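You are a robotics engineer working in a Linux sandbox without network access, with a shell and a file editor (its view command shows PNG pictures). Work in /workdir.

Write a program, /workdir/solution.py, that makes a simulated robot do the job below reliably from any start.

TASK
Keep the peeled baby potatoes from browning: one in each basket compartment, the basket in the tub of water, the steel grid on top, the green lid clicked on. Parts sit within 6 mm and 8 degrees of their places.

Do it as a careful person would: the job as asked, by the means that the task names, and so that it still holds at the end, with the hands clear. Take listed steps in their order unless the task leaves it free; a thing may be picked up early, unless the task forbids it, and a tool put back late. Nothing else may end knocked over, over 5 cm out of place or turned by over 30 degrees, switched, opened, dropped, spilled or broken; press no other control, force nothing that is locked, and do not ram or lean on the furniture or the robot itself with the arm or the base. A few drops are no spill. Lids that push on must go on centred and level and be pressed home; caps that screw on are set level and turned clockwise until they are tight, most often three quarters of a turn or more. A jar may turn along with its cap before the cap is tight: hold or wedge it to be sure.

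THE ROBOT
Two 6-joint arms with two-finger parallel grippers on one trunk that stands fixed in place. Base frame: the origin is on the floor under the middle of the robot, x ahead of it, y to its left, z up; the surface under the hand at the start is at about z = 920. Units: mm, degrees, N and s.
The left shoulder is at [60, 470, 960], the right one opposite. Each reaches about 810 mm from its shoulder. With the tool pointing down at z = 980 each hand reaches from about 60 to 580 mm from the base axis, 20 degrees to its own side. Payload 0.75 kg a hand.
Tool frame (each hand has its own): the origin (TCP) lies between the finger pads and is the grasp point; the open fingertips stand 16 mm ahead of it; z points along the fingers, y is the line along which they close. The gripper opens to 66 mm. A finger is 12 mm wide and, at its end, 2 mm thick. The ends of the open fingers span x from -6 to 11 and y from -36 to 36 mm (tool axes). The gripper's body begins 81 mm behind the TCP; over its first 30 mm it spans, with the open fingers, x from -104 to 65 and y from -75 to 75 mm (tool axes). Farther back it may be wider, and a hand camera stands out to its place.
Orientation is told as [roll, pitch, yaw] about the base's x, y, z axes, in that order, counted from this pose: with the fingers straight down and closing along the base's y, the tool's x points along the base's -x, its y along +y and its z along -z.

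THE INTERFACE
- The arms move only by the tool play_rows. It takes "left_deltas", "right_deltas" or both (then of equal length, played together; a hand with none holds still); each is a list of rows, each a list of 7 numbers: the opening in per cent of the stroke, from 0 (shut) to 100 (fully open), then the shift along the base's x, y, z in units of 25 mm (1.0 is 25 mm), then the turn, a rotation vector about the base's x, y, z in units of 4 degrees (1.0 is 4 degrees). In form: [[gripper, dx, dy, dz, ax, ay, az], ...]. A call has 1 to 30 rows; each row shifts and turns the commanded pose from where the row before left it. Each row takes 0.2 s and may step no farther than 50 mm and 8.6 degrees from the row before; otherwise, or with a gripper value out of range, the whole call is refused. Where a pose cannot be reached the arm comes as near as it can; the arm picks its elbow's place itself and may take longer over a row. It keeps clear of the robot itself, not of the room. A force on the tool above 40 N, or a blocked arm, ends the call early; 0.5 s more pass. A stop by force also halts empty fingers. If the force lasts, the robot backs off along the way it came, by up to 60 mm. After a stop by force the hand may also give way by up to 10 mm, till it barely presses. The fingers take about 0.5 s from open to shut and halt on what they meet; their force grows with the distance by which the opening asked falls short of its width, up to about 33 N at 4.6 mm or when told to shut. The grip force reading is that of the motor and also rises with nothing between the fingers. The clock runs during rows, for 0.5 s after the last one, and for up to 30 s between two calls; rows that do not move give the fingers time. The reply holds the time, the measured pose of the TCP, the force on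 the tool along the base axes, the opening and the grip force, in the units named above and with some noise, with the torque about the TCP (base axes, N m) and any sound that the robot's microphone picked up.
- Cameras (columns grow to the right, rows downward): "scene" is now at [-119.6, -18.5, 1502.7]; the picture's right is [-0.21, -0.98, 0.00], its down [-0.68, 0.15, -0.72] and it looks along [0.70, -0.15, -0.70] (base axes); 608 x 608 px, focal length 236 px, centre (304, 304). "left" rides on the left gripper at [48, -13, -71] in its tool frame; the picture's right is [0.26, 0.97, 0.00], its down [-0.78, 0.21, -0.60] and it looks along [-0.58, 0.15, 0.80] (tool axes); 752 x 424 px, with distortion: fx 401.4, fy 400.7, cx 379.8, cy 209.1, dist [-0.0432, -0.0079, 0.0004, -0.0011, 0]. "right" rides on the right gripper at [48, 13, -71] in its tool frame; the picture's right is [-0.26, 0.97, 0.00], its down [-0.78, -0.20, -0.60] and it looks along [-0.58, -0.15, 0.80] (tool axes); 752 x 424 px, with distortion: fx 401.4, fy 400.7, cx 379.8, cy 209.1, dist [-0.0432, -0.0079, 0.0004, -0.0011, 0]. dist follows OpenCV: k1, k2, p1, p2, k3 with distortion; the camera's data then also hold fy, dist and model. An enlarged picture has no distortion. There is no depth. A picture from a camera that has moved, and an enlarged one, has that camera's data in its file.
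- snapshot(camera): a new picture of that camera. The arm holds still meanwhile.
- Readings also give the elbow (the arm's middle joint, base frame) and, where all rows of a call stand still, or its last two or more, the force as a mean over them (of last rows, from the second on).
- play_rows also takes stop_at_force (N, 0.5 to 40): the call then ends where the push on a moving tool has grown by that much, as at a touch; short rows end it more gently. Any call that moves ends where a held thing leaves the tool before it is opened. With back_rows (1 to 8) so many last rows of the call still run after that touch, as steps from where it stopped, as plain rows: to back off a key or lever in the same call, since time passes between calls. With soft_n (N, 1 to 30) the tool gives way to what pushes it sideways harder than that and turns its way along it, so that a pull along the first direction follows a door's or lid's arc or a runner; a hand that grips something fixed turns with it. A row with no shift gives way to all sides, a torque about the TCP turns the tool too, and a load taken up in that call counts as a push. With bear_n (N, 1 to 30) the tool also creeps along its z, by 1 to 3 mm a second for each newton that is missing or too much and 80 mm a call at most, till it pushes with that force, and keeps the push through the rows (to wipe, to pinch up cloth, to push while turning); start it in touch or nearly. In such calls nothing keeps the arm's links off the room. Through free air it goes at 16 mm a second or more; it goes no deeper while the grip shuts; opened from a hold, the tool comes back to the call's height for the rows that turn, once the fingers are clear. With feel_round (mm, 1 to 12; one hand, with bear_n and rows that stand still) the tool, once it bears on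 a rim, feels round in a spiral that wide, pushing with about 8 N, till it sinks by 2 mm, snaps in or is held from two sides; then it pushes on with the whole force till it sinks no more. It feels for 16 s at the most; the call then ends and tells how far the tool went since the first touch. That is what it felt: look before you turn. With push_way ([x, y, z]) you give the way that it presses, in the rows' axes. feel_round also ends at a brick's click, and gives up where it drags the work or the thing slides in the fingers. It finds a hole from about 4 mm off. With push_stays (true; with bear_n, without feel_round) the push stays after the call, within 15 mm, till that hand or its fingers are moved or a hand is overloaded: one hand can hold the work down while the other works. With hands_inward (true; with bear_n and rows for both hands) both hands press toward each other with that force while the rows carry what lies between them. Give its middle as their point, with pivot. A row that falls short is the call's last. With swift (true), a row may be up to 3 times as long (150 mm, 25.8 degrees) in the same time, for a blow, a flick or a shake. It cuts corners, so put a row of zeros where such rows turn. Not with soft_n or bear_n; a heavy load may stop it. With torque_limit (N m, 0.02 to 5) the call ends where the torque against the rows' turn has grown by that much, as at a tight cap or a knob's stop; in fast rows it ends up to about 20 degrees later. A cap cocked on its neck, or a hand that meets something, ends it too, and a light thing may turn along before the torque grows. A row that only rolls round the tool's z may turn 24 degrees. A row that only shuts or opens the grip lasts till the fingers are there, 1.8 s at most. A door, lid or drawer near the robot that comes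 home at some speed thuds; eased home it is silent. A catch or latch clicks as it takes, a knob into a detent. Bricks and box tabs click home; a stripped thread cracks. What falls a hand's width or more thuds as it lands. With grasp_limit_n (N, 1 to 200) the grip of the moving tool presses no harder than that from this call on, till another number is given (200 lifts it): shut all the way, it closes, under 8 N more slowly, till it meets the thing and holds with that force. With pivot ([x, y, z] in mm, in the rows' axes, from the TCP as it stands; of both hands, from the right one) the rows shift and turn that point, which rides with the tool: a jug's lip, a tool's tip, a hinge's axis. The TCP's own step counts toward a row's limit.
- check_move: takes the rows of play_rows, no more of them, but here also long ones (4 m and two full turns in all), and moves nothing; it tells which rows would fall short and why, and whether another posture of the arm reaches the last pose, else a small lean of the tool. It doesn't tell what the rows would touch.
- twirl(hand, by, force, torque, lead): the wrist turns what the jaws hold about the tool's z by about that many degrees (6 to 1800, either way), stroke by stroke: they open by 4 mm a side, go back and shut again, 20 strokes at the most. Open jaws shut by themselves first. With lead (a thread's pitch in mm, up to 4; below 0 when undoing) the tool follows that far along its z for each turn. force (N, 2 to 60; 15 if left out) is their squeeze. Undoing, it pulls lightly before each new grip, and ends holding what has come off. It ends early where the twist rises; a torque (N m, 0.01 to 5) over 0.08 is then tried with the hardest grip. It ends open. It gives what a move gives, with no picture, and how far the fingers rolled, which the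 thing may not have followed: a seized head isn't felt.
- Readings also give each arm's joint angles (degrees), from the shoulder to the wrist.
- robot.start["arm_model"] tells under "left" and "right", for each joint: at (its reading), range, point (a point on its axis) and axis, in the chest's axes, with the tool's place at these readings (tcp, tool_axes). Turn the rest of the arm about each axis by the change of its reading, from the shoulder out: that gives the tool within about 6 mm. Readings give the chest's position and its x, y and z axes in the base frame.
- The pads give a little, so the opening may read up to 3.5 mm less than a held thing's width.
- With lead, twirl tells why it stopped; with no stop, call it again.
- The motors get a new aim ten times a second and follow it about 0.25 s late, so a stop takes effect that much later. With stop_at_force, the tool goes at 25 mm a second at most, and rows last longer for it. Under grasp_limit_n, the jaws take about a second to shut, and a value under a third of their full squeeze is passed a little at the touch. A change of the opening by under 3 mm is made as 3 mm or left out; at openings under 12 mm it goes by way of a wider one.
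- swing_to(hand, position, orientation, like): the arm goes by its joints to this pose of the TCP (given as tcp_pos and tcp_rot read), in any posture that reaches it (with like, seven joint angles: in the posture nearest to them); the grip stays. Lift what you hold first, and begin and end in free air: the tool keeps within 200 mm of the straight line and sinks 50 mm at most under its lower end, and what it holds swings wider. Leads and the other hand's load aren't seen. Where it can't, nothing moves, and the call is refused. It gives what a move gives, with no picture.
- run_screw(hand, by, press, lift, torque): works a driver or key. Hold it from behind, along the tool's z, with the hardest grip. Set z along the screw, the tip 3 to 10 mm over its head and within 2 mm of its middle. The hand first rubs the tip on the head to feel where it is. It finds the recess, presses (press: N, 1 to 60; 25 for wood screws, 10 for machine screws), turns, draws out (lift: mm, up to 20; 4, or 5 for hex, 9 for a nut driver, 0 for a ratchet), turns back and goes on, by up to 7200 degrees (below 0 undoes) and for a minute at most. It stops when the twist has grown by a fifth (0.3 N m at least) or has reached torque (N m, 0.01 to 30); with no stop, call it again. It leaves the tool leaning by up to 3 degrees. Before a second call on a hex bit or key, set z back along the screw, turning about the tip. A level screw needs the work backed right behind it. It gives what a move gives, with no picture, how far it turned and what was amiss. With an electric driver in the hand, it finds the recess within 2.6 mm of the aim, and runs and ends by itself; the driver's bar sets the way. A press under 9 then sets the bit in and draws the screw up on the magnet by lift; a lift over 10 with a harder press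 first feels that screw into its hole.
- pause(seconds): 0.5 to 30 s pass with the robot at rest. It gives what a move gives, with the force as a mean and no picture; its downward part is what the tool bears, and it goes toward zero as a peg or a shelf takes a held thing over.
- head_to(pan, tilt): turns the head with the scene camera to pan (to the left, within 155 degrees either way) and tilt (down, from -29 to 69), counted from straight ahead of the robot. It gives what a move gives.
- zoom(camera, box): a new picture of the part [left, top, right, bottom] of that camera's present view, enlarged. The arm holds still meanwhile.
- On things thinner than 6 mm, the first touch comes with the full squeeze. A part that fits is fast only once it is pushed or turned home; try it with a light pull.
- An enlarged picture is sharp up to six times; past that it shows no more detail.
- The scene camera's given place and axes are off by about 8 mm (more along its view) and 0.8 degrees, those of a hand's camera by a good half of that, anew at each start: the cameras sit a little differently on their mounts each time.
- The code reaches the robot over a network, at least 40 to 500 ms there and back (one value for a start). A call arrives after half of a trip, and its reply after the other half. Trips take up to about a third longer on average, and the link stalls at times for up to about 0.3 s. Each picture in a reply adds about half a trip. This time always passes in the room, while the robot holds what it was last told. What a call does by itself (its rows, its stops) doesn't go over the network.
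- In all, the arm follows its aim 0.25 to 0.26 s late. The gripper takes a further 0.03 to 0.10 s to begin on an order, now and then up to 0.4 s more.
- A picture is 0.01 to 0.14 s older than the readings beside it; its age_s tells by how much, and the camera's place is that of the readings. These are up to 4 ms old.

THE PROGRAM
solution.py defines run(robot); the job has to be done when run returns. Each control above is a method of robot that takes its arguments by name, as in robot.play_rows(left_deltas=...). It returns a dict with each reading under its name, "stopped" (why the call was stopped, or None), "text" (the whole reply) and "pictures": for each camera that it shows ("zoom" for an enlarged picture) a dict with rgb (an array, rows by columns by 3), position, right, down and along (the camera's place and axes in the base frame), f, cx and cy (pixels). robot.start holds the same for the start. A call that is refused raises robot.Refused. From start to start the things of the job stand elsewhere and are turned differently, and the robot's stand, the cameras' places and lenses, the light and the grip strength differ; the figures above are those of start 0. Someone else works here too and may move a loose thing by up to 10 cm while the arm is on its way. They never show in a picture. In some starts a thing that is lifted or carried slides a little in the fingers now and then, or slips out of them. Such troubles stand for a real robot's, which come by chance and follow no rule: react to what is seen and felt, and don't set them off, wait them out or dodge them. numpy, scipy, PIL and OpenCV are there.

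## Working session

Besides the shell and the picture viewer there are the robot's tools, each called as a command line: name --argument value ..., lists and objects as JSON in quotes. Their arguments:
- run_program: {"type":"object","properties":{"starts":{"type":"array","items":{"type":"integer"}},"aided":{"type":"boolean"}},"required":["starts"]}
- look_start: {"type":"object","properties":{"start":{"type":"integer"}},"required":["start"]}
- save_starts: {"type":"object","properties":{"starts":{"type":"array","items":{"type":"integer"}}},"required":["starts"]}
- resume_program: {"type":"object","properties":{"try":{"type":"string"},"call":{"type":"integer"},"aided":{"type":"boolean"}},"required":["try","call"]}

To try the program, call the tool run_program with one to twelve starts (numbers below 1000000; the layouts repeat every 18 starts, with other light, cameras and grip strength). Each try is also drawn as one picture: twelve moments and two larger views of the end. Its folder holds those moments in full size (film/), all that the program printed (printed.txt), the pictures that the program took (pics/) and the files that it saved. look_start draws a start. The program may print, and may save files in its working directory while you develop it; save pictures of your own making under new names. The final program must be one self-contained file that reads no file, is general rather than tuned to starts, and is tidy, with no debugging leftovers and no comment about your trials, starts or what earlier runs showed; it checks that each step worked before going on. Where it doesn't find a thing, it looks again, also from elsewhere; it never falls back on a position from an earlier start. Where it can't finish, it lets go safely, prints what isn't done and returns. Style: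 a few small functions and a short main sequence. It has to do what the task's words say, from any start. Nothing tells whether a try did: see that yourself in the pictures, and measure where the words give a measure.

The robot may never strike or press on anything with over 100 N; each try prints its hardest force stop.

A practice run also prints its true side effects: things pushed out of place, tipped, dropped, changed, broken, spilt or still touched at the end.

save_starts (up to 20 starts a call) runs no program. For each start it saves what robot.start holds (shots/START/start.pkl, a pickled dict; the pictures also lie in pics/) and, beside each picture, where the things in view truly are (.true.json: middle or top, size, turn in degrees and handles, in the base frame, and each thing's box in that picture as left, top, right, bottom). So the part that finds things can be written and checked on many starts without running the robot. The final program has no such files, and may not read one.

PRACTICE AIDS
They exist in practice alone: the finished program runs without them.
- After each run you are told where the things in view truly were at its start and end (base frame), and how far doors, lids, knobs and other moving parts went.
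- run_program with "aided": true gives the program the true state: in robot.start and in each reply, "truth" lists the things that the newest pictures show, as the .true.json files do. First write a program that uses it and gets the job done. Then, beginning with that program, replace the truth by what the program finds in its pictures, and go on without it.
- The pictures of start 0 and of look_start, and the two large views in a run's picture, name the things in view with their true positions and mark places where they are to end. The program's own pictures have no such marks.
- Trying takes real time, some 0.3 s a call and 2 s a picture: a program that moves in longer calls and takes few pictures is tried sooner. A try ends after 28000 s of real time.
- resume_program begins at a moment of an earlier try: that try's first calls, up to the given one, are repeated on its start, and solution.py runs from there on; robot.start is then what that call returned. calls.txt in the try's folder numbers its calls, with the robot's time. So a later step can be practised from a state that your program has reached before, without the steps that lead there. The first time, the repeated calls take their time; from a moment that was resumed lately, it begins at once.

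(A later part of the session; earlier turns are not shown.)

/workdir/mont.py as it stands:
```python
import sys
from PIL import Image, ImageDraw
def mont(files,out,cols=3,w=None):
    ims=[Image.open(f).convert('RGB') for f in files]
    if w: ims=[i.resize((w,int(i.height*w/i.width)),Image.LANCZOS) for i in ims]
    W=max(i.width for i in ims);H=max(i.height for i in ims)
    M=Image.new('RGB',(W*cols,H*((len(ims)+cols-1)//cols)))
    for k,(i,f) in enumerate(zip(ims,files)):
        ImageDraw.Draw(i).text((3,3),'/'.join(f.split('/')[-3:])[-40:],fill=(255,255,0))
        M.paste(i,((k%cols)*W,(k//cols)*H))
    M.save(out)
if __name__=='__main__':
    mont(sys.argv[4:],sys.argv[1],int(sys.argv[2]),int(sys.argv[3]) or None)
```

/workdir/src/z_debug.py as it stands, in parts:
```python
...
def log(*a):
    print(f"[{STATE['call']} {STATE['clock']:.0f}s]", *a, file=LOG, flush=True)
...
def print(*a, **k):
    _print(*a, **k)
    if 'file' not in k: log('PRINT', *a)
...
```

run_program --starts '[1,2,3,4,5,6,7,8,11,12,14,17]' --aided true

```text
start 1: the program ran to its end; ended at 2143 s after 719 calls; force stops 0; side effects: none; picture: runs/009_start1/film.png
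truly, at the start (base frame, mm): soaking basket middle [455.0, 115.0, 963.0], turned -90.0 degrees; baby potato middle [296.0, 148.0, 945.0], turned -96.0 degrees; baby potato middle [278.0, -283.0, 936.0], turned -90.0 degrees; baby potato middle [326.0, -13.0, 945.0], turned -175.0 degrees; steel sinker grid middle [478.0, -50.0, 934.0], turned -95.0 degrees; soaking tub lid middle [407.0, -460.0, 938.0], turned -106.0 degrees; glass soaking tub middle [395.0, -240.0, 970.0], turned -90.0 degrees; cloth drawer middle [459.0, -500.0, 781.0], slid to 0.0 (shut 0.0, open 350.0)
truly, at the end (base frame, mm): soaking basket middle [455.0, 116.0, 963.0], turned -90.0 degrees; baby potato middle [431.0, 140.0, 941.0], turned 128.0 degrees; baby potato middle [278.0, -283.0, 936.0], turned -90.0 degrees; baby potato middle [426.0, 81.0, 941.0], turned -141.0 degrees; steel sinker grid middle [478.0, -50.0, 934.0], turned -95.0 degrees; soaking tub lid middle [407.0, -460.0, 938.0], turned -106.0 degrees; glass soaking tub middle [395.0, -240.0, 970.0], turned -90.0 degrees; cloth drawer middle [459.0, -500.0, 781.0], slid to 0.0 (shut 0.0, open 350.0)
truly, parts that move: cloth drawer slides from 0 (shut) to 350 (open) mm: 0 at the start, 0 to 0 on the way, 0 at the end
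Starting the step anew: no loose potato is to be seen within reach.
Starting the step anew: no loose potato is to be seen within reach.
Starting the step anew: no loose potato is to be seen within reach.
Starting the step anew: no loose potato is to be seen within reach.
Starting the step anew: no loose potato is to be seen within reach.
Starting the step anew: no loose potato is to be seen within reach.
Starting the step anew: no loose potato is to be seen within reach.
Starting the step anew: no loose potato is to be seen within reach.
Starting the step anew: no loose potato is to be seen within reach.
Starting the step anew: no loose potato is to be seen within reach.
Starting the step anew: no loose potato is to be seen within reach.
Starting the step anew: no loose potato is to be seen within reach.
Starting the step anew: no loose potato is to be seen within reach.
Starting the step anew: no loose potato is to be seen within reach.
Starting the step anew: no loose potato is to be seen within reach.
Starting the step anew: no loose potato is to be seen within reach.
Not done: a potato in each compartment; the basket in the tub; the grid on top; the lid clicked on

start 2: the program ran to its end; ended at 1690 s after 659 calls; force stops 0; side effects: none; picture: runs/009_start2/film.png
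truly, at the start (base frame, mm): soaking basket middle [496.0, 252.0, 963.0], turned 94.0 degrees; baby potato middle [372.0, 292.0, 945.0], turned -6.0 degrees; baby potato middle [321.0, 228.0, 936.0], turned 50.0 degrees; baby potato middle [372.0, 142.0, 945.0], turned 180.0 degrees; baby potato middle [347.0, 45.0, 945.0], turned 113.0 degrees; steel sinker grid middle [490.0, 87.0, 934.0], turned -87.0 degrees; soaking tub lid middle [465.0, -354.0, 938.0], turned 35.0 degrees; narrow prep board middle [372.0, 180.0, 924.0], turned -90.0 degrees; glass soaking tub middle [445.0, -90.0, 970.0], turned -90.0 degrees
truly, at the end (base frame, mm): soaking basket middle [495.0, 252.0, 963.0], turned 94.0 degrees; baby potato middle [463.0, 278.0, 941.0], turned -27.0 degrees; baby potato middle [469.0, 224.0, 940.0], turned 37.0 degrees; baby potato middle [523.0, 286.0, 941.0], turned -140.0 degrees; baby potato middle [347.0, 45.0, 945.0], turned 113.0 degrees; steel sinker grid middle [490.0, 87.0, 934.0], turned -87.0 degrees; soaking tub lid middle [465.0, -354.0, 938.0], turned 35.0 degrees; narrow prep board middle [372.0, 180.0, 924.0], turned -90.0 degrees
truly, parts that move: cloth drawer slides from 0 (shut) to 350 (open) mm: 0 at the start, 0 to 0 on the way, 0 at the end
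Starting the step anew: the potato is not where it was.
Starting the step anew: the potato is not where it was.
Starting the step anew: the potato is not where it was.
Starting the step anew: the potato is not where it was.
Starting the step anew: the potato is not where it was.
Starting the step anew: the potato is not where it was.
Starting the step anew: the potato is not where it was.
Starting the step anew: no loose potato is to be seen within reach.
Starting the step anew: the potato is not where it was.
solution.py:833: RuntimeWarning: invalid value encountered in arccos
  slope = np.degrees(np.arccos((axes @ held[:3, 2])[:, 2]))
Starting the step anew: the potato is not where it was.
Starting the step anew: no loose potato is to be seen within reach.
Starting the step anew: the potato is not where it was.
Starting the step anew: no loose potato is to be seen within reach.
Starting the step anew: the potato is not where it was.
Starting the step anew: no loose potato is to be seen within reach.
Not done: a potato in each compartment; the basket in the tub; the grid on top; the lid clicked on

start 3: the program ran to its end; ended at 558 s after 397 calls; force stops 0; side effects: none; picture: runs/009_start3/film.png
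truly, at the start (base frame, mm): soaking basket middle [523.0, 265.0, 963.0], turned -89.0 degrees; baby potato middle [375.0, 307.0, 945.0], turned -8.0 degrees; baby potato middle [315.0, 227.0, 936.0], turned 64.0 degrees; baby potato middle [320.0, 113.0, 937.0], turned -80.0 degrees; baby potato middle [344.0, 48.0, 945.0], turned -4.0 degrees; steel sinker grid middle [512.0, 89.0, 934.0], turned -92.0 degrees; soaking tub lid middle [449.0, -315.0, 938.0], turned -109.0 degrees; narrow prep board middle [371.0, 195.0, 924.0], turned -92.0 degrees; glass soaking tub middle [445.0, -90.0, 970.0], turned -90.0 degrees; cloth drawer middle [509.0, -350.0, 781.0], slid to 0.0 (shut 0.0, open 350.0)
truly, at the end (base frame, mm): steel sinker grid middle [445.0, -90.0, 990.0], turned -96.0 degrees; soaking tub lid middle [445.0, -90.0, 1031.0], turned -113.0 degrees; narrow prep board middle [360.0, 201.0, 924.0], turned -90.0 degrees
truly, parts that move: cloth drawer slides from 0 (shut) to 350 (open) mm: 0 at the start, 0 to 0 on the way, 0 at the end
Done: the potatoes are under water, under the grid and the lid.

start 4: the program ran to its end; ended at 2374 s after 806 calls; force stops 0; side effects: none; picture: runs/009_start4/film.png
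truly, at the start (base frame, mm): soaking basket middle [557.0, 339.0, 963.0], turned -101.0 degrees; baby potato middle [368.0, 330.0, 939.0], turned -90.0 degrees; baby potato middle [413.0, 250.0, 945.0], turned 8.0 degrees; baby potato middle [416.0, 174.0, 945.0], turned -179.0 degrees; baby potato middle [541.0, -183.0, 936.0], turned -39.0 degrees; steel sinker grid middle [563.0, 140.0, 934.0], turned -83.0 degrees; soaking tub lid middle [512.0, -370.0, 938.0], turned 19.0 degrees; glass soaking tub middle [495.0, -40.0, 970.0], turned -90.0 degrees; narrow prep board middle [414.0, 212.0, 924.0], turned -89.0 degrees
truly, at the end (base frame, mm): soaking basket middle [550.0, 340.0, 963.0], turned -101.0 degrees; baby potato middle [519.0, 369.0, 942.0], turned 131.0 degrees; baby potato middle [516.0, 318.0, 941.0], turned 30.0 degrees; baby potato middle [575.0, 304.0, 941.0], turned 115.0 degrees; baby potato middle [541.0, -183.0, 936.0], turned -39.0 degrees; steel sinker grid middle [563.0, 140.0, 934.0], turned -83.0 degrees; soaking tub lid middle [512.0, -370.0, 938.0], turned 19.0 degrees; narrow prep board middle [410.0, 215.0, 924.0], turned -88.0 degrees
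truly, parts that move: cloth drawer slides from 0 (shut) to 350 (open) mm: 0 at the start, 0 to 0 on the way, 0 at the end
Starting the step anew: no loose potato is to be seen within reach.
Starting the step anew: no loose potato is to be seen within reach.
Starting the step anew: no loose potato is to be seen within reach.
Starting the step anew: no loose potato is to be seen within reach.
Starting the step anew: no loose potato is to be seen within reach.
Starting the step anew: no loose potato is to be seen within reach.
Starting the step anew: no loose potato is to be seen within reach.
Starting the step anew: no loose potato is to be seen within reach.
Starting the step anew: no loose potato is to be seen within reach.
Starting the step anew: no loose potato is to be seen within reach.
Starting the step anew: no loose potato is to be seen within reach.
Starting the step anew: no loose potato is to be seen within reach.
Starting the step anew: no loose potato is to be seen within reach.
Starting the step anew: no loose potato is to be seen within reach.
Starting the step anew: no loose potato is to be seen within reach.
Not done: a potato in each compartment; the basket in the tub; the grid on top; the lid clicked on

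start 5: the program ran to its end; ended at 571 s after 390 calls; force stops 0; side effects: none; picture: runs/009_start5/film.png
truly, at the start (base frame, mm): soaking basket middle [507.0, 364.0, 963.0], turned -96.0 degrees; baby potato middle [362.0, 247.0, 945.0], turned 0.0 degrees; baby potato middle [349.0, 353.0, 945.0], turned -29.0 degrees; baby potato middle [332.0, 27.0, 936.0], turned -88.0 degrees; baby potato middle [358.0, 140.0, 945.0], turned -19.0 degrees; steel sinker grid middle [513.0, 181.0, 934.0], turned 91.0 degrees; soaking tub lid middle [431.0, -234.0, 938.0], turned 139.0 degrees; narrow prep board middle [361.0, 268.0, 924.0], turned -91.0 degrees; glass soaking tub middle [445.0, 10.0, 970.0], turned -90.0 degrees; measuring jug middle [680.0, 150.0, 992.0], turned -90.0 degrees; sponge middle [670.0, 370.0, 936.0]
truly, at the end (base frame, mm): steel sinker grid middle [440.0, 0.0, 990.0], turned 94.0 degrees; soaking tub lid middle [440.0, -1.0, 1032.0], turned 138.0 degrees; narrow prep board middle [361.0, 268.0, 924.0], turned -91.0 degrees
truly, parts that move: cloth drawer slides from 0 (shut) to 350 (open) mm: 0 at the start, 0 to 0 on the way, 0 at the end
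Done: the potatoes are under water, under the grid and the lid.

start 6: the program ran to its end; ended at 1933 s after 706 calls; force stops 0; side effects: none; picture: runs/009_start6/film.png
truly, at the start (base frame, mm): soaking basket middle [454.0, 96.0, 963.0], turned -89.0 degrees; baby potato middle [333.0, 134.0, 945.0], turned 14.0 degrees; baby potato middle [275.0, 61.0, 937.0], turned -109.0 degrees; baby potato middle [322.0, -8.0, 945.0], turned 180.0 degrees; baby potato middle [297.0, -101.0, 945.0], turned -43.0 degrees; steel sinker grid middle [483.0, -71.0, 934.0], turned -89.0 degrees; soaking tub lid middle [384.0, -469.0, 938.0], turned -79.0 degrees; glass soaking tub middle [395.0, -240.0, 970.0], turned -90.0 degrees; narrow prep board middle [322.0, 30.0, 924.0], turned -90.0 degrees; measuring jug middle [630.0, -100.0, 992.0], turned -90.0 degrees
truly, at the end (base frame, mm): soaking basket middle [448.0, 100.0, 963.0], turned -90.0 degrees; baby potato middle [415.0, 124.0, 940.0], turned 135.0 degrees; baby potato middle [481.0, 127.0, 940.0], turned 33.0 degrees; baby potato middle [420.0, 64.0, 941.0], turned -143.0 degrees; baby potato middle [297.0, -101.0, 945.0], turned -43.0 degrees; steel sinker grid middle [483.0, -71.0, 934.0], turned -89.0 degrees; soaking tub lid middle [384.0, -469.0, 938.0], turned -79.0 degrees; glass soaking tub middle [395.0, -240.0, 970.0], turned -90.0 degrees; cloth drawer middle [459.0, -500.0, 781.0], slid to 0.0 (shut 0.0, open 350.0)
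truly, parts that move: cloth drawer slides from 0 (shut) to 350 (open) mm: 0 at the start, 0 to 0 on the way, 0 at the end
solution.py:833: RuntimeWarning: invalid value encountered in arccos
  slope = np.degrees(np.arccos((axes @ held[:3, 2])[:, 2]))
Starting the step anew: no loose potato is to be seen within reach.
Starting the step anew: no loose potato is to be seen within reach.
Starting the step anew: no loose potato is to be seen within reach.
Starting the step anew: no loose potato is to be seen within reach.
Starting the step anew: the potato is not where it was.
Starting the step anew: the potato is not where it was.
Starting the step anew: no loose potato is to be seen within reach.
Starting the step anew: the potato is not where it was.
Starting the step anew: no loose potato is to be seen within reach.
Starting the step anew: no loose potato is to be seen within reach.
Starting the step anew: no loose potato is to be seen within reach.
Starting the step anew: the potato is not where it was.
Starting the step anew: no loose potato is to be seen within reach.
Starting the step anew: no loose potato is to be seen within reach.
Starting the step anew: the potato is not where it was.
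Not done: a potato in each compartment; the basket in the tub; the grid on top; the lid clicked on

start 7: the program ran to its end; ended at 782 s after 454 calls; force stops 0; side effects: none; picture: runs/009_start7/film.png
truly, at the start (base frame, mm): soaking basket middle [494.0, 264.0, 963.0], turned -92.0 degrees; baby potato middle [372.0, 292.0, 945.0], turned -6.0 degrees; baby potato middle [349.0, 205.0, 945.0], turned 4.0 degrees; baby potato middle [384.0, 118.0, 945.0], turned -91.0 degrees; baby potato middle [347.0, 36.0, 945.0], turned -68.0 degrees; steel sinker grid middle [500.0, 89.0, 934.0], turned -90.0 degrees; soaking tub lid middle [472.0, -310.0, 938.0], turned 66.0 degrees; narrow prep board middle [372.0, 180.0, 924.0], turned -90.0 degrees; glass soaking tub middle [445.0, -90.0, 970.0], turned -90.0 degrees
truly, at the end (base frame, mm): steel sinker grid middle [445.0, -90.0, 990.0], turned -92.0 degrees; soaking tub lid middle [445.0, -90.0, 1031.0], turned 65.0 degrees; narrow prep board middle [372.0, 180.0, 924.0], turned -90.0 degrees
truly, parts that move: cloth drawer slides from 0 (shut) to 350 (open) mm: 0 at the start, 0 to 0 on the way, 0 at the end
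Starting the step anew: the potato is not where it was.
Done: the potatoes are under water, under the grid and the lid.

start 8: the program ran to its end; ended at 728 s after 420 calls; force stops 0; side effects: none; picture: runs/009_start8/film.png
truly, at the start (base frame, mm): soaking basket middle [455.0, 315.0, 963.0], turned -90.0 degrees; baby potato middle [318.0, 340.0, 945.0], turned -4.0 degrees; baby potato middle [325.0, 281.0, 945.0], turned -13.0 degrees; baby potato middle [323.0, 190.0, 945.0], turned -178.0 degrees; baby potato middle [281.0, 122.0, 939.0], turned -105.0 degrees; steel sinker grid middle [480.0, 137.0, 934.0], turned -91.0 degrees; soaking tub lid middle [421.0, -309.0, 938.0], turned -105.0 degrees; narrow prep board middle [322.0, 228.0, 924.0], turned -88.0 degrees; glass soaking tub middle [395.0, -40.0, 970.0], turned -90.0 degrees; measuring jug middle [630.0, 100.0, 992.0], turned -90.0 degrees; sponge middle [620.0, 320.0, 936.0]
truly, at the end (base frame, mm): steel sinker grid middle [394.0, -40.0, 990.0], turned -92.0 degrees; soaking tub lid middle [395.0, -40.0, 1031.0], turned -102.0 degrees; narrow prep board middle [320.0, 230.0, 924.0], turned -89.0 degrees; sponge middle [620.0, 320.0, 936.0]; peeled potato middle [690.0, -581.0, 982.0], turned -71.0 degrees
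truly, parts that move: cloth drawer slides from 0 (shut) to 350 (open) mm: 0 at the start, 0 to 0 on the way, 0 at the end
Done: the potatoes are under water, under the grid and the lid.

start 11: the program ran to its end; ended at 656 s after 441 calls; force stops 0; side effects: none; picture: runs/009_start11/film.png
truly, at the start (base frame, mm): soaking basket middle [520.0, 127.0, 963.0], turned -92.0 degrees; baby potato middle [354.0, 164.0, 945.0], turned -156.0 degrees; baby potato middle [365.0, 77.0, 945.0], turned 42.0 degrees; baby potato middle [382.0, 2.0, 945.0], turned 78.0 degrees; baby potato middle [335.0, -85.0, 945.0], turned -28.0 degrees; steel sinker grid middle [505.0, -58.0, 934.0], turned -90.0 degrees; soaking tub lid middle [421.0, -482.0, 938.0], turned -3.0 degrees; glass soaking tub middle [445.0, -240.0, 970.0], turned -90.0 degrees; narrow prep board middle [358.0, 33.0, 924.0], turned -89.0 degrees
truly, at the end (base frame, mm): soaking basket middle [446.0, -242.0, 969.0], turned -91.0 degrees; baby potato middle [484.0, -216.0, 946.0], turned -148.0 degrees; baby potato middle [422.0, -217.0, 947.0], turned 129.0 degrees; baby potato middle [475.0, -272.0, 947.0], turned 114.0 degrees; baby potato middle [418.0, -272.0, 947.0], turned 32.0 degrees; steel sinker grid middle [447.0, -242.0, 990.0], turned -90.0 degrees; soaking tub lid middle [445.0, -240.0, 1032.0], turned -3.0 degrees; glass soaking tub middle [445.0, -240.0, 970.0], turned -90.0 degrees; cloth drawer middle [509.0, -500.0, 781.0], slid to 0.0 (shut 0.0, open 350.0)
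truly, parts that move: cloth drawer slides from 0 (shut) to 350 (open) mm: 0 at the start, 0 to 0 on the way, 0 at the end
Starting the step anew: the potato is not where it was.
Starting the step anew: no compartment is in reach.
Done: the potatoes are under water, under the grid and the lid.

start 12: the program ran to its end; ended at 784 s after 527 calls; force stops 0; side effects: none; picture: runs/009_start12/film.png
truly, at the start (base frame, mm): soaking basket middle [562.0, 258.0, 963.0], turned -85.0 degrees; baby potato middle [377.0, 270.0, 939.0], turned -54.0 degrees; baby potato middle [369.0, 201.0, 936.0], turned 104.0 degrees; baby potato middle [426.0, 143.0, 945.0], turned 179.0 degrees; baby potato middle [437.0, 43.0, 945.0], turned 91.0 degrees; steel sinker grid middle [550.0, 85.0, 934.0], turned -88.0 degrees; soaking tub lid middle [531.0, -403.0, 938.0], turned -171.0 degrees; glass soaking tub middle [495.0, -90.0, 970.0], turned -90.0 degrees; narrow prep board middle [426.0, 181.0, 924.0], turned -91.0 degrees
truly, at the end (base frame, mm): soaking tub lid middle [492.0, -86.0, 1031.0], turned -173.0 degrees; narrow prep board middle [417.0, 179.0, 924.0], turned -89.0 degrees
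truly, parts that move: cloth drawer slides from 0 (shut) to 350 (open) mm: 0 at the start, 0 to 0 on the way, 0 at the end
Starting the step anew: the tub has been moved.
Done: the potatoes are under water, under the grid and the lid.

start 14: the program ran to its end; ended at 705 s after 500 calls; force stops 0; side effects: none; picture: runs/009_start14/film.png
truly, at the start (base frame, mm): soaking basket middle [567.0, 322.0, 963.0], turned -89.0 degrees; baby potato middle [445.0, 364.0, 945.0], turned 82.0 degrees; baby potato middle [440.0, 249.0, 945.0], turned -176.0 degrees; baby potato middle [422.0, 192.0, 945.0], turned 180.0 degrees; baby potato middle [428.0, 85.0, 945.0], turned -72.0 degrees; steel sinker grid middle [585.0, 154.0, 934.0], turned -91.0 degrees; soaking tub lid middle [461.0, -268.0, 938.0], turned -135.0 degrees; narrow prep board middle [422.0, 230.0, 924.0], turned -90.0 degrees; glass soaking tub middle [495.0, -40.0, 970.0], turned -90.0 degrees
truly, at the end (base frame, mm): steel sinker grid middle [485.0, -35.0, 990.0], turned -90.0 degrees; soaking tub lid middle [484.0, -35.0, 1032.0], turned -134.0 degrees; glass soaking tub middle [485.0, -35.0, 970.0], turned -89.0 degrees; measuring jug middle [730.0, 100.0, 992.0], turned -90.0 degrees; narrow prep board middle [422.0, 230.0, 924.0], turned -90.0 degrees; cloth drawer middle [559.0, -300.0, 781.0], slid to 0.0 (shut 0.0, open 350.0)
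truly, parts that move: cloth drawer slides from 0 (shut) to 350 (open) mm: 0 at the start, 0 to 0 on the way, 0 at the end
Starting the step anew: the potato is not where it was.
Starting the step anew: the right arm stopped: stopped in row 4 (right hand): the held thing left the tool; the commanded pose is now the measured one.
Starting the step anew: the right hand met something.
Done: the potatoes are under water, under the grid and the lid.

start 17: the program ran to its end; ended at 2255 s after 688 calls; force stops 0; side effects: none; picture: runs/009_start17/film.png
truly, at the start (base frame, mm): soaking basket middle [471.0, 319.0, 963.0], turned -90.0 degrees; baby potato middle [314.0, 331.0, 945.0], turned -1.0 degrees; baby potato middle [320.0, 257.0, 945.0], turned 12.0 degrees; baby potato middle [282.0, 151.0, 938.0], turned -35.0 degrees; steel sinker grid middle [477.0, 154.0, 934.0], turned -87.0 degrees; soaking tub lid middle [421.0, -284.0, 938.0], turned -58.0 degrees; narrow prep board middle [324.0, 220.0, 924.0], turned -85.0 degrees; glass soaking tub middle [395.0, -40.0, 970.0], turned -90.0 degrees; measuring jug middle [630.0, 100.0, 992.0], turned -90.0 degrees; sponge middle [620.0, 320.0, 936.0]; peeled potato middle [690.0, -581.0, 982.0], turned -71.0 degrees; cloth drawer middle [459.0, -300.0, 781.0], slid to 0.0 (shut 0.0, open 350.0)
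truly, at the end (base frame, mm): soaking basket middle [468.0, 323.0, 963.0], turned -91.0 degrees; baby potato middle [444.0, 349.0, 941.0], turned 129.0 degrees; baby potato middle [442.0, 297.0, 941.0], turned 48.0 degrees; baby potato middle [504.0, 295.0, 941.0], turned -68.0 degrees; steel sinker grid middle [477.0, 154.0, 934.0], turned -87.0 degrees; soaking tub lid middle [421.0, -284.0, 938.0], turned -58.0 degrees; narrow prep board middle [324.0, 220.0, 924.0], turned -85.0 degrees; peeled potato middle [690.0, -581.0, 982.0], turned -71.0 degrees; sponge middle [620.0, 320.0, 936.0]
truly, parts that move: cloth drawer slides from 0 (shut) to 350 (open) mm: 0 at the start, 0 to 0 on the way, 0 at the end
Starting the step anew: the potato is not where it was.
Starting the step anew: no loose potato is to be seen within reach.
Starting the step anew: the potato is not where it was.
Starting the step anew: no loose potato is to be seen within reach.
Starting the step anew: the potato is not where it was.
Starting the step anew: no loose potato is to be seen within reach.
Starting the step anew: no loose potato is to be seen within reach.
Starting the step anew: no loose potato is to be seen within reach.
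Starting the step anew: no loose potato is to be seen within reach.
Starting the step anew: the potato is not where it was.
Starting the step anew: no loose potato is to be seen within reach.
Starting the step anew: no loose potato is to be seen within reach.
Starting the step anew: no loose potato is to be seen within reach.
Starting the step anew: no loose potato is to be seen within reach.
Starting the step anew: no loose potato is to be seen within reach.
Not done: a potato in each compartment; the basket in the tub; the grid on top; the lid clicked on
```

```bash
cd /workdir; for s in 1 4; do echo == $s; grep -E "RSS" runs/009_start$s/log.txt; grep -E "loose_pot|plan_step|resting|PRINT" runs/009_start$s/log.txt | cut -c1-230 | head -22; done
```

```text
== 1
[719 2142s] RSS MB 259 cpu 75.899073196
[48 119s] loose_potatoes ['[292.7 152.4 941.1] 91 1.00', '[323.2  -7.  941.1] 9 1.00', '[ 275.7 -278.4  940.9] 89 1.00'] (0 calls 0.1s)
[48 119s] plan_step cost 0.3 left [0. 0. 8.] lean 0 to 0 x 180 open 62 end None (0 calls 0.7s)
[83 183s] loose_potatoes ['[323.2  -7.  941.1] 10 1.00', '[ 275.7 -278.1  941. ] 88 1.00'] (0 calls 0.1s)
[83 183s] plan_step cost 2.0 left [-2.7  0.   7.5] lean 20 to 0 x 180 open 62 end None (0 calls 0.5s)
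[118 241s] loose_potatoes ['[ 275.6 -278.2  940.9] 89 1.00'] (0 calls 0.1s)
[119 241s] resting_places [] (1 calls 2.5s)
[119 241s] plan_step none (1 calls 3.2s)
[121 252s] loose_potatoes ['[ 526.5 -235.2  940.9] 104 1.00'] (0 calls 0.0s)
[122 252s] resting_places [] (1 calls 2.6s)
[122 252s] plan_step none (1 calls 2.9s)
[124 257s] loose_potatoes [] (0 calls 0.0s)
[126 262s] loose_potatoes [] (0 calls 0.0s)
[130 279s] loose_potatoes ['[ 528.  -230.7  940.6] 103 1.00'] (0 calls 0.1s)
[131 279s] resting_places [] (1 calls 2.3s)
[131 279s] plan_step none (1 calls 2.7s)
[135 298s] loose_potatoes [] (0 calls 0.0s)
[137 304s] loose_potatoes ['[ 278.8 -280.3  941.1] 97 1.00'] (0 calls 0.1s)
[138 304s] resting_places [] (1 calls 2.6s)
[138 304s] plan_step none (1 calls 3.0s)
[140 309s] loose_potatoes [] (0 calls 0.0s)
[142 315s] loose_potatoes [] (0 calls 0.0s)
[145 329s] loose_potatoes [] (0 calls 0.0s)
== 4
[806 2374s] RSS MB 257 cpu 69.890123559
[48 109s] loose_potatoes ['[369.3 323.8 941.3] 76 1.00', '[421.2 247.4 941.2] 13 1.00', '[420.3 171.6 941.2] 9 1.00', '[ 538.1 -187.6  941. ] 137 1.00'] (0 calls 0.1s)
[48 109s] plan_step cost 0.0 left [0. 0. 8.] lean 0 to 0 x -0 open 62 end None (0 calls 0.7s)
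[86 163s] loose_potatoes ['[369.4 324.1 941.3] 74 1.00', '[420.5 171.7 941.2] 9 1.00', '[ 538.1 -187.6  941. ] 137 1.00'] (0 calls 0.1s)
[86 163s] plan_step cost -0.3 left [-1.4  0.   7.9] lean 10 to 0 x 180 open 62 end None (0 calls 0.8s)
[118 209s] loose_potatoes ['[417.  174.4 941.1] -171 1.00', '[ 538.1 -187.5  941. ] 137 1.00'] (0 calls 0.2s)
[118 209s] plan_step cost 0.7 left [0. 0. 8.] lean 0 to 0 x 180 open 62 end None (0 calls 0.5s)
[151 265s] loose_potatoes ['[ 538.1 -187.6  941. ] 137 1.00'] (0 calls 0.1s)
[152 265s] resting_places [] (1 calls 1.8s)
[152 265s] plan_step none (1 calls 2.0s)
[154 273s] loose_potatoes ['[ 542.1 -188.7  941.1] -38 1.00'] (0 calls 0.0s)
[155 273s] resting_places [] (1 calls 1.4s)
[155 273s] plan_step none (1 calls 1.7s)
[158 287s] loose_potatoes [] (0 calls 0.0s)
[161 301s] loose_potatoes ['[ 542.6 -190.7  941. ] 142 1.00'] (0 calls 0.0s)
[162 301s] resting_places [] (1 calls 1.5s)
[162 301s] plan_step none (1 calls 1.7s)
[166 316s] loose_potatoes [] (0 calls 0.0s)
[171 334s] loose_potatoes [] (0 calls 0.0s)
[173 339s] loose_potatoes [] (0 calls 0.0s)
[176 353s] loose_potatoes [] (0 calls 0.0s)
[179 366s] loose_potatoes ['[ 538.5 -191.7  940.9] -39 1.00'] (0 calls 0.0s)
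[180 366s] resting_places [] (1 calls 1.5s)
```

```bash
cd /workdir; for s in 2 6; do echo == $s; grep -E "loose_pot|plan_step|resting|PRINT" runs/009_start$s/log.txt | grep -v '\[\]' | cut -c1-200 | head -26; done
```

```text
== 2
[48 116s] loose_potatoes ['[319.4 230.5 941.1] 52 1.00', '[350.9  50.3 941. ] -64 1.00', '[375.3 147.  941.1] 4 1.00'] (0 calls 0.1s)
[48 116s] plan_step cost 0.0 left [0. 0. 8.] lean 0 to 0 x -0 open 62 end None (0 calls 0.6s)
[53 131s] PRINT Starting the step anew: the potato is not where it was.
[65 147s] loose_potatoes ['[319.4 230.5 941.1] 53 1.00', '[350.9  50.3 941. ] -64 1.00', '[375.2 147.  941.1] 4 1.00'] (0 calls 0.1s)
[65 147s] plan_step cost 0.0 left [0. 0. 8.] lean 0 to 0 x -0 open 62 end None (0 calls 0.7s)
[65 147s] plan_step cost -0.3 left [-0.7  0.   8. ] lean 5 to -0 x -0 open 62 end None (0 calls 0.8s)
[99 196s] loose_potatoes ['[350.8  50.3 941. ] 116 1.00', '[375.3 147.1 941.1] 4 1.00'] (0 calls 0.1s)
[99 196s] plan_step cost 0.0 left [0. 0. 8.] lean 0 to 0 x -0 open 62 end None (0 calls 0.7s)
[99 196s] plan_step cost -0.3 left [ 1.4 -0.   7.9] lean 10 to 180 x -0 open 62 end None (0 calls 0.5s)
[103 207s] PRINT Starting the step anew: the potato is not where it was.
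[114 222s] loose_potatoes ['[350.9  50.3 941. ] -64 1.00', '[375.3 147.1 941.1] 4 1.00'] (0 calls 0.1s)
[114 222s] plan_step cost 0.0 left [0. 0. 8.] lean 0 to 0 x -0 open 62 end None (0 calls 0.7s)
[114 222s] plan_step cost -0.3 left [-1.4  0.   7.9] lean 10 to 0 x 180 open 62 end None (0 calls 0.6s)
[118 233s] PRINT Starting the step anew: the potato is not where it was.
[129 248s] loose_potatoes ['[350.8  50.3 941. ] -63 1.00', '[375.3 147.1 941.1] 4 1.00'] (0 calls 0.1s)
[129 248s] plan_step cost 0.0 left [0. 0. 8.] lean 0 to 0 x -0 open 62 end None (0 calls 0.7s)
[129 248s] plan_step cost -0.3 left [-1.4  0.   7.9] lean 10 to 0 x 180 open 62 end None (0 calls 0.7s)
[134 262s] PRINT Starting the step anew: the potato is not where it was.
[146 278s] loose_potatoes ['[350.8  50.3 941. ] 116 1.00', '[375.3 147.1 941.1] 4 1.00'] (0 calls 0.1s)
[146 278s] plan_step cost 0.0 left [0. 0. 8.] lean 0 to 0 x -0 open 62 end None (0 calls 1.0s)
[146 278s] plan_step cost -0.3 left [ 1.4 -0.   7.9] lean 10 to 180 x -0 open 62 end None (0 calls 0.8s)
[150 290s] PRINT Starting the step anew: the potato is not where it was.
[161 304s] loose_potatoes ['[375.3 147.1 941.1] 4 1.00'] (0 calls 0.1s)
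[161 304s] plan_step cost 0.0 left [0. 0. 8.] lean 0 to 0 x -0 open 62 end None (0 calls 0.5s)
[198 364s] loose_potatoes ['[375.7 303.7 941.9] -21 1.00'] (0 calls 0.1s)
[198 364s] plan_step cost -0.0 left [-2.7  0.   7.5] lean 20 to 0 x 180 open 62 end None (0 calls 0.5s)
== 6
[49 115s] loose_potatoes ['[298.8 -98.3 941.3] -37 1.00', '[335.  137.6 941.4] -165 1.00', '[269.8  62.3 941.3] 78 1.00', '[320.4  -4.3 941.4] -175 1.00'] (0 calls 0.2s)
[49 115s] plan_step cost 0.3 left [0. 0. 8.] lean 0 to 0 x 180 open 62 end None (0 calls 1.3s)
[84 176s] loose_potatoes ['[298.8 -98.4 941.4] 144 1.00', '[269.9  62.3 941.3] 77 1.00', '[320.5  -4.3 941.4] -174 1.00'] (0 calls 0.2s)
[84 176s] plan_step cost 1.9 left [2.1 0.  7.7] lean 15 to 180 x 180 open 62 end None (0 calls 0.7s)
[124 238s] loose_potatoes ['[298.8 -98.5 941.4] 143 1.00', '[269.8  62.4 941.2] 77 1.00'] (0 calls 0.1s)
[124 238s] plan_step cost 1.1 left [-1.4  0.   7.9] lean 10 to 0 x 180 open 62 end None (0 calls 0.8s)
[162 303s] loose_potatoes ['[298.8 -98.5 941.4] 142 1.00'] (0 calls 0.1s)
[163 303s] plan_step cost inf left [3.4 0.  7.3] lean 25 to 180 x 180 open 62 end None (1 calls 2.7s)
[179 363s] loose_potatoes ['[296.  -94.7 941.1] 148 0.79'] (0 calls 0.1s)
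[180 363s] plan_step cost inf left [3.4 0.  7.3] lean 25 to 180 x 180 open 62 end None (1 calls 2.9s)
[182 368s] loose_potatoes ['[295.9 -97.5 941.5] 141 1.00'] (0 calls 0.0s)
[183 368s] plan_step cost inf left [3.4 0.  7.3] lean 25 to 180 x 180 open 62 end None (1 calls 3.2s)
[188 388s] loose_potatoes ['[ 295.7 -101.7  941.3] 141 0.92'] (0 calls 0.2s)
[189 388s] plan_step cost inf left [3.4 0.  7.3] lean 25 to 180 x 180 open 62 end None (1 calls 2.9s)
[193 407s] PRINT Starting the step anew: no loose potato is to be seen within reach.
[199 418s] loose_potatoes ['[299.  -98.3 941.3] -36 1.00'] (0 calls 0.2s)
[200 418s] plan_step cost inf left [-3.4  0.   7.3] lean 25 to -0 x -0 open 62 end None (1 calls 2.3s)
[216 477s] loose_potatoes ['[298.  -94.5 940.6] 137 0.73'] (0 calls 0.1s)
[217 477s] plan_step cost inf left [3.4 0.  7.3] lean 25 to 180 x 180 open 62 end None (1 calls 3.8s)
[219 482s] loose_potatoes ['[296.1 -97.7 941.4] 141 1.00'] (0 calls 0.1s)
[220 482s] plan_step cost inf left [3.4 0.  7.3] lean 25 to 180 x 180 open 62 end None (1 calls 3.3s)
[225 503s] loose_potatoes ['[ 296.  -102.3  941.1] -36 1.00'] (0 calls 0.1s)
[226 503s] plan_step cost inf left [-3.4  0.   7.3] lean 25 to -0 x -0 open 62 end None (1 calls 3.3s)
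[230 522s] PRINT Starting the step anew: no loose potato is to be seen within reach.
[236 533s] loose_potatoes ['[298.9 -98.5 941.4] -37 1.00'] (0 calls 0.2s)
[237 533s] plan_step cost inf left [-3.4  0.   7.3] lean 25 to -0 x -0 open 62 end None (1 calls 2.4s)
```

```bash
cd /workdir; cat > pick.py <<'EOF'
import sys,re,glob,os
# pick.py run pattern  -> last picture before each log line that matches
def pics(run):
    return sorted(glob.glob(f'runs/{run}/pics/*.png'), key=lambda p:int(os.path.basename(p).split('_')[0]))
def pic_calls(run):
    calls=[l.split() for l in open(f'runs/{run}/calls.txt') if l.split() and l.split()[0].isdigit()]
    shots=[int(c[0]) for c in calls if c[3] in ('zoom','snapshot')]
    P=[p for p in pics(run) if not os.path.basename(p).startswith('000')]
    return list(zip(shots,P))
def before(run,call,k=1):
    return [p for c,p in pic_calls(run) if c<=call][-k]
if __name__=='__main__':
    run=sys.argv[1]
    for l in open(f'runs/{run}/log.txt'):
        if re.search(sys.argv[2],l): print(before(run,int(l[1:].split()[0]),int(sys.argv[3]) if len(sys.argv)>3 else 1))
EOF
head -3 runs/009_start2/calls.txt; F="$(python3 pick.py 009_start2 'PRINT.*not where' | head -6) $(for s in 7 11 14 17; do python3 pick.py 009_start$s 'PRINT.*not where' | head -2; done)"; echo $F; python3 mont.py tmp/m.png 3 520 $F
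```

```text
1 5.5 s play_rows
2 11.2 s play_rows
3 11.3 s zoom
runs/009_start2/pics/071_left.png runs/009_start2/pics/129_left.png runs/009_start2/pics/145_left.png runs/009_start2/pics/164_left.png runs/009_start2/pics/181_left.png runs/009_start2/pics/314_left.png runs/009_start7/pics/192_left.png runs/009_start11/pics/154_left.png runs/009_start14/pics/107_left.png runs/009_start17/pics/200_left.png runs/009_start17/pics/286_left.png
```

View /workdir/tmp/m.png

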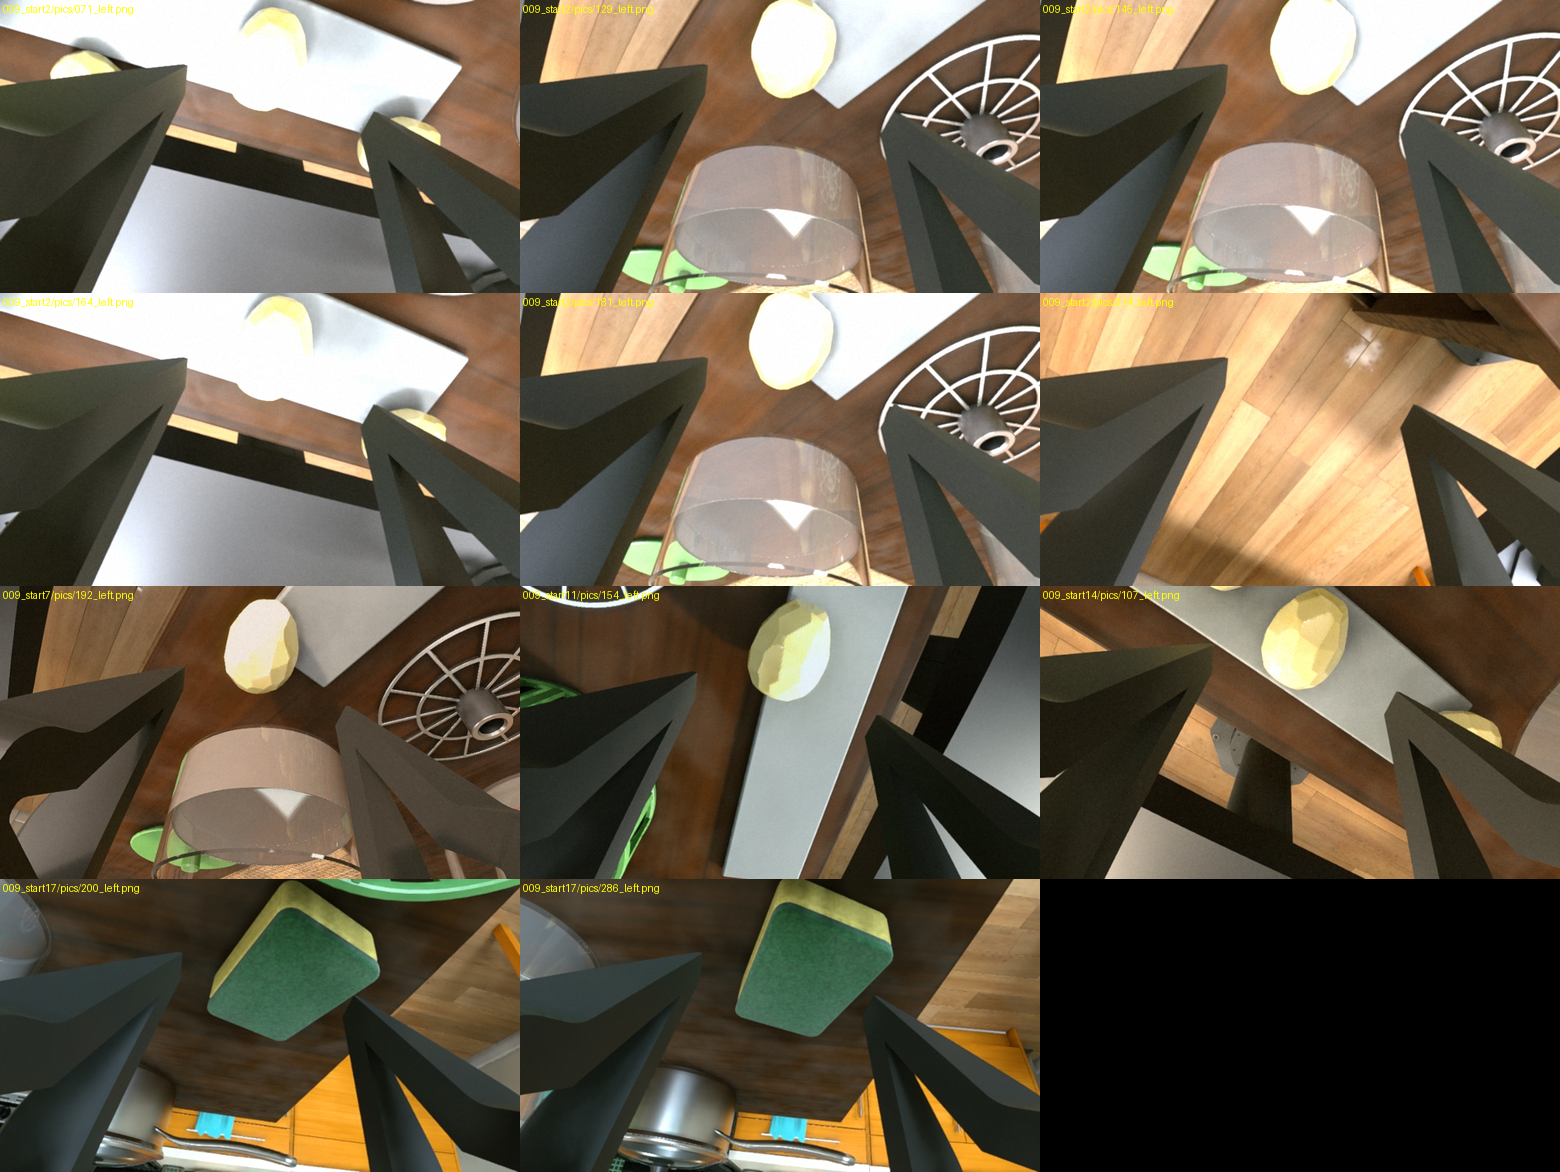

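```bash
cd /workdir; for s in 3 5 7 8 11 12 14; do echo == $s; grep -E "TEXT|press |look_again lid" runs/009_start$s/log.txt | grep -v "cost inf" | cut -c1-190 | sed -e 's/(.*calls.*//' ; done
```

```text
== 3
[42 102s] look_again lid moved 0.1 [ 445.6 -304.4  919.8] tilt 0.1 yaw -0 
[337 477s] look_again lid moved 0.4 [ 445.3 -304.3  919.9] tilt 0.0 yaw -0 
[378 528s] look_again lid moved 2.5 [ 438.1  -80.2 1013.7] tilt 0.0 yaw 0 
[378 528s] plan_press cost 9.1 left [-7.3  8.7 47.3] lean 45 to -50 x 130 open 0 end None 
[378 528s] plan_press cost 1.8 right [-3.5 -4.2 51. ] lean 20 to 50 x -130 open 0 end None 
[387 542s] press 5 N [ 434.9  -83.9 1067.4] lean 20 to 50 x -130 lead [-0.   0.8  0.1  0.1  0.6 -0.1] force [ 2.   1.2 12.6] 
[388 543s] press 9 N [ 434.7  -84.  1067.3] lean 21 to 50 x -130 lead [-0.1  1.3  0.4  0.1  0.9 -0. ] force [ 1.1 -0.4 13.9] 
[389 545s] TEXT heard: snap
[389 545s] press 13 N [ 434.3  -84.6 1066.7] lean 20 to 50 x -130 lead [ 0.1  1.8  0.9 -0.2  0.9  0.1] force [ 4.   3.4 22. ] 
[390 546s] press 0 N [ 434.3  -84.4 1066.8] lean 21 to 50 x -130 lead [-0.1  0.1 -0.1  0.1  0.2 -0.2] force [ 1.  -0.2  8.6] 
[397 558s] look_again lid moved 1.4 [ 438.6  -79.9 1012.4] tilt 0.0 yaw 0 
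== 5
[42 105s] look_again lid moved 0.6 [ 432.  -232.4  920.1] tilt 0.0 yaw -0 
[352 516s] look_again lid moved 0.0 [ 432.1 -232.5  920.1] tilt 0.0 yaw -0 
[384 559s] TEXT heard: snap
[390 570s] look_again lid moved 1.8 [ 441.     1.3 1014.6] tilt 0.0 yaw -0 
== 7
[43 124s] look_again lid moved 0.2 [ 477.5 -305.3  919.8] tilt 0.0 yaw -0 
[374 653s] look_again lid moved 0.1 [ 477.5 -305.3  919.7] tilt 0.0 yaw -0 
[424 730s] look_again lid moved 0.8 [ 446.4  -85.8 1014.7] tilt 0.1 yaw -0 
[424 730s] plan_press cost 9.1 left [-5.7  9.8 47.3] lean 45 to -60 x 120 open 0 end None 
[424 730s] plan_press cost 1.8 right [-4.2 -3.5 51. ] lean 20 to 40 x -140 open 0 end None 
[443 761s] press 5 N [ 442.5  -90.1 1068.4] lean 21 to 42 x -140 lead [ 0.4  1.  -0.2 -1.1  0.9  0.8] force [ 8.   7.1 12. ] 
[444 762s] press 9 N [ 442.2  -90.5 1068.3] lean 21 to 44 x -140 lead [ 0.3  1.7 -0.2 -0.9  1.6  0.8] force [ 7.9  8.5 14.7] 
[445 764s] press 13 N [ 442.   -91.5 1067.7] lean 21 to 46 x -140 lead [ 0.4  2.2  0.1 -0.9  1.8  0.7] force [ 9.3 10.8 18.8] 
[446 766s] TEXT heard: snap
[446 766s] press 17 N [ 441.7  -92.2 1067.2] lean 22 to 49 x -140 lead [ 0.5  2.5  0.8 -1.2  1.7  0.9] force [11.3 11.3 22.9] 
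[447 768s] press 0 N [ 441.   -92.8 1067.3] lean 22 to 51 x -139 lead [ 0.4  0.5 -0.9 -1.1  0.7  0.9] force [7.6 8.  8.6] 
[454 782s] look_again lid moved 1.3 [ 446.6  -85.7 1013.5] tilt 0.1 yaw -0 
== 8
[43 123s] look_again lid moved 0.3 [ 422.3 -297.6  919.9] tilt 0.0 yaw -0 
[354 616s] look_again lid moved 0.1 [ 422.3 -297.6  919.8] tilt 0.0 yaw -0 
[398 686s] look_again lid moved 2.6 [ 395.8  -29.4 1013.9] tilt 0.0 yaw 0 
[398 686s] plan_press cost 4.0 left [-4.   6.9 49.9] lean 30 to -60 x 120 open 0 end None 
[398 686s] plan_press cost 1.8 right [-3.5 -4.2 51. ] lean 20 to 50 x -130 open 0 end None 
[409 706s] press 5 N [ 392.1  -34.1 1069.4] lean 21 to 52 x -129 lead [ 0.3  0.9 -0.  -0.8  0.4  0.7] force [0.7 0.8 5.5] 
[410 708s] press 9 N [ 392.   -34.5 1069.2] lean 21 to 54 x -129 lead [ 0.3  1.4  0.2 -0.7  1.1  0.5] force [ 8.   9.1 15.4] 
[411 710s] press 13 N [ 392.1  -34.8 1068.8] lean 21 to 55 x -129 lead [ 0.3  2.   0.5 -0.7  1.5  0.4] force [ 8.6  9.9 19.1] 
[412 712s] TEXT heard: snap
[412 712s] press 17 N [ 392.2  -35.1 1068.2] lean 21 to 58 x -130 lead [ 0.4  2.2  1.4 -1.1  1.1  0.4] force [ 7.7  8.4 19.6] 
[413 714s] press 0 N [ 391.6  -36.  1068.7] lean 21 to 59 x -130 lead [ 0.3  0.2 -0.2 -0.7 -0.1  0.4] force [0.5 0.  1.7] 
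[420 727s] look_again lid moved 1.3 [ 396.   -29.2 1012.7] tilt 0.0 yaw 0 
== 11
[43 108s] look_again lid moved 0.0 [ 413.2 -487.5  920. ] tilt 0.0 yaw -0 
[402 598s] look_again lid moved 0.5 [ 413.7 -487.6  919.8] tilt 0.0 yaw -0 
[434 642s] TEXT heard: snap
[441 656s] look_again lid moved 0.3 [ 439.3 -245.2 1014.3] tilt 0.1 yaw -0 
== 12
[45 114s] look_again lid moved 0.1 [ 526.1 -410.4  919.9] tilt 0.0 yaw 0 
[382 568s] look_again lid moved 0.0 [ 526.2 -410.4  919.9] tilt 0.1 yaw 0 
[428 630s] look_again lid moved 1.1 [ 487.3  -92.  1016.9] tilt 2.6 yaw 0 
[470 702s] look_again lid moved 5.3 [ 487.8  -88.2 1018. ] tilt 3.5 yaw -0 
[501 744s] look_again lid moved 4.8 [ 486.   -93.  1014.1] tilt 0.1 yaw -1 
[501 744s] plan_press cost 11.4 left [-7.9  9.4 46.3] lean 50 to -50 x 130 open 0 end None 
[501 744s] plan_press cost 2.8 right [-5.2 -4.3 50.5] lean 25 to 40 x -140 open 0 end None 
[517 766s] press 5 N [ 482.   -97.1 1070.3] lean 26 to 40 x -141 lead [ 0.4  0.9  0.  -1.1  0.8  0.7] force [ 5.   4.7 12.2] 
[518 768s] press 9 N [ 482.2  -97.5 1070. ] lean 27 to 41 x -141 lead [ 0.2  1.6  0.1 -0.5  1.5  0.1] force [ 3.1  3.8 14.8] 
[519 770s] TEXT heard: snap
[519 770s] press 13 N [ 482.   -98.2 1069.4] lean 27 to 43 x -141 lead [ 0.4  1.9  0.8 -1.1  1.3  0.9] force [ 8.7  7.3 19.5] 
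[520 771s] press 0 N [ 481.8  -98.4 1069.6] lean 27 to 45 x -141 lead [ 0.4  0.7 -1.2 -1.3  1.3  0.9] force [6.5 7.2 7.3] 
[527 784s] look_again lid moved 1.2 [ 486.2  -93.1 1012.9] tilt 0.1 yaw -1 
== 14
[42 103s] look_again lid moved 0.6 [ 453.8 -264.6  919.7] tilt 0.1 yaw 0 
[292 449s] TEXT heard: thud
[430 616s] look_again lid moved 0.1 [ 453.8 -264.6  919.7] tilt 0.1 yaw 0 
[479 677s] look_again lid moved 2.9 [ 477.5  -31.2 1014.1] tilt 0.1 yaw 0 
[479 677s] plan_press cost 7.3 left [-6.6  7.9 48.3] lean 40 to -50 x 130 open 0 end None 
[479 677s] plan_press cost 4.0 right [-5.1 -6.1 49.9] lean 30 to 50 x -130 open 0 end None 
[494 699s] TEXT heard: snap
[494 699s] press 5 N [ 469.5  -39.6 1067.8] lean 27 to 51 x -130 lead [-0.1 -2.   6.4  0.2 -6.3 -0.1] force [-4.9 -4.  -1.4] 
[495 701s] press 0 N [ 467.5  -41.4 1075.9] lean 25 to 52 x -129 lead [ 0.  -3.5  8.6 -0.  -7.7  0. ] force [-6.1 -7.2 -4.5] 
[500 705s] look_again lid moved 0.5 [ 477.3  -31.6 1013.9] tilt 0.1 yaw 0 
```

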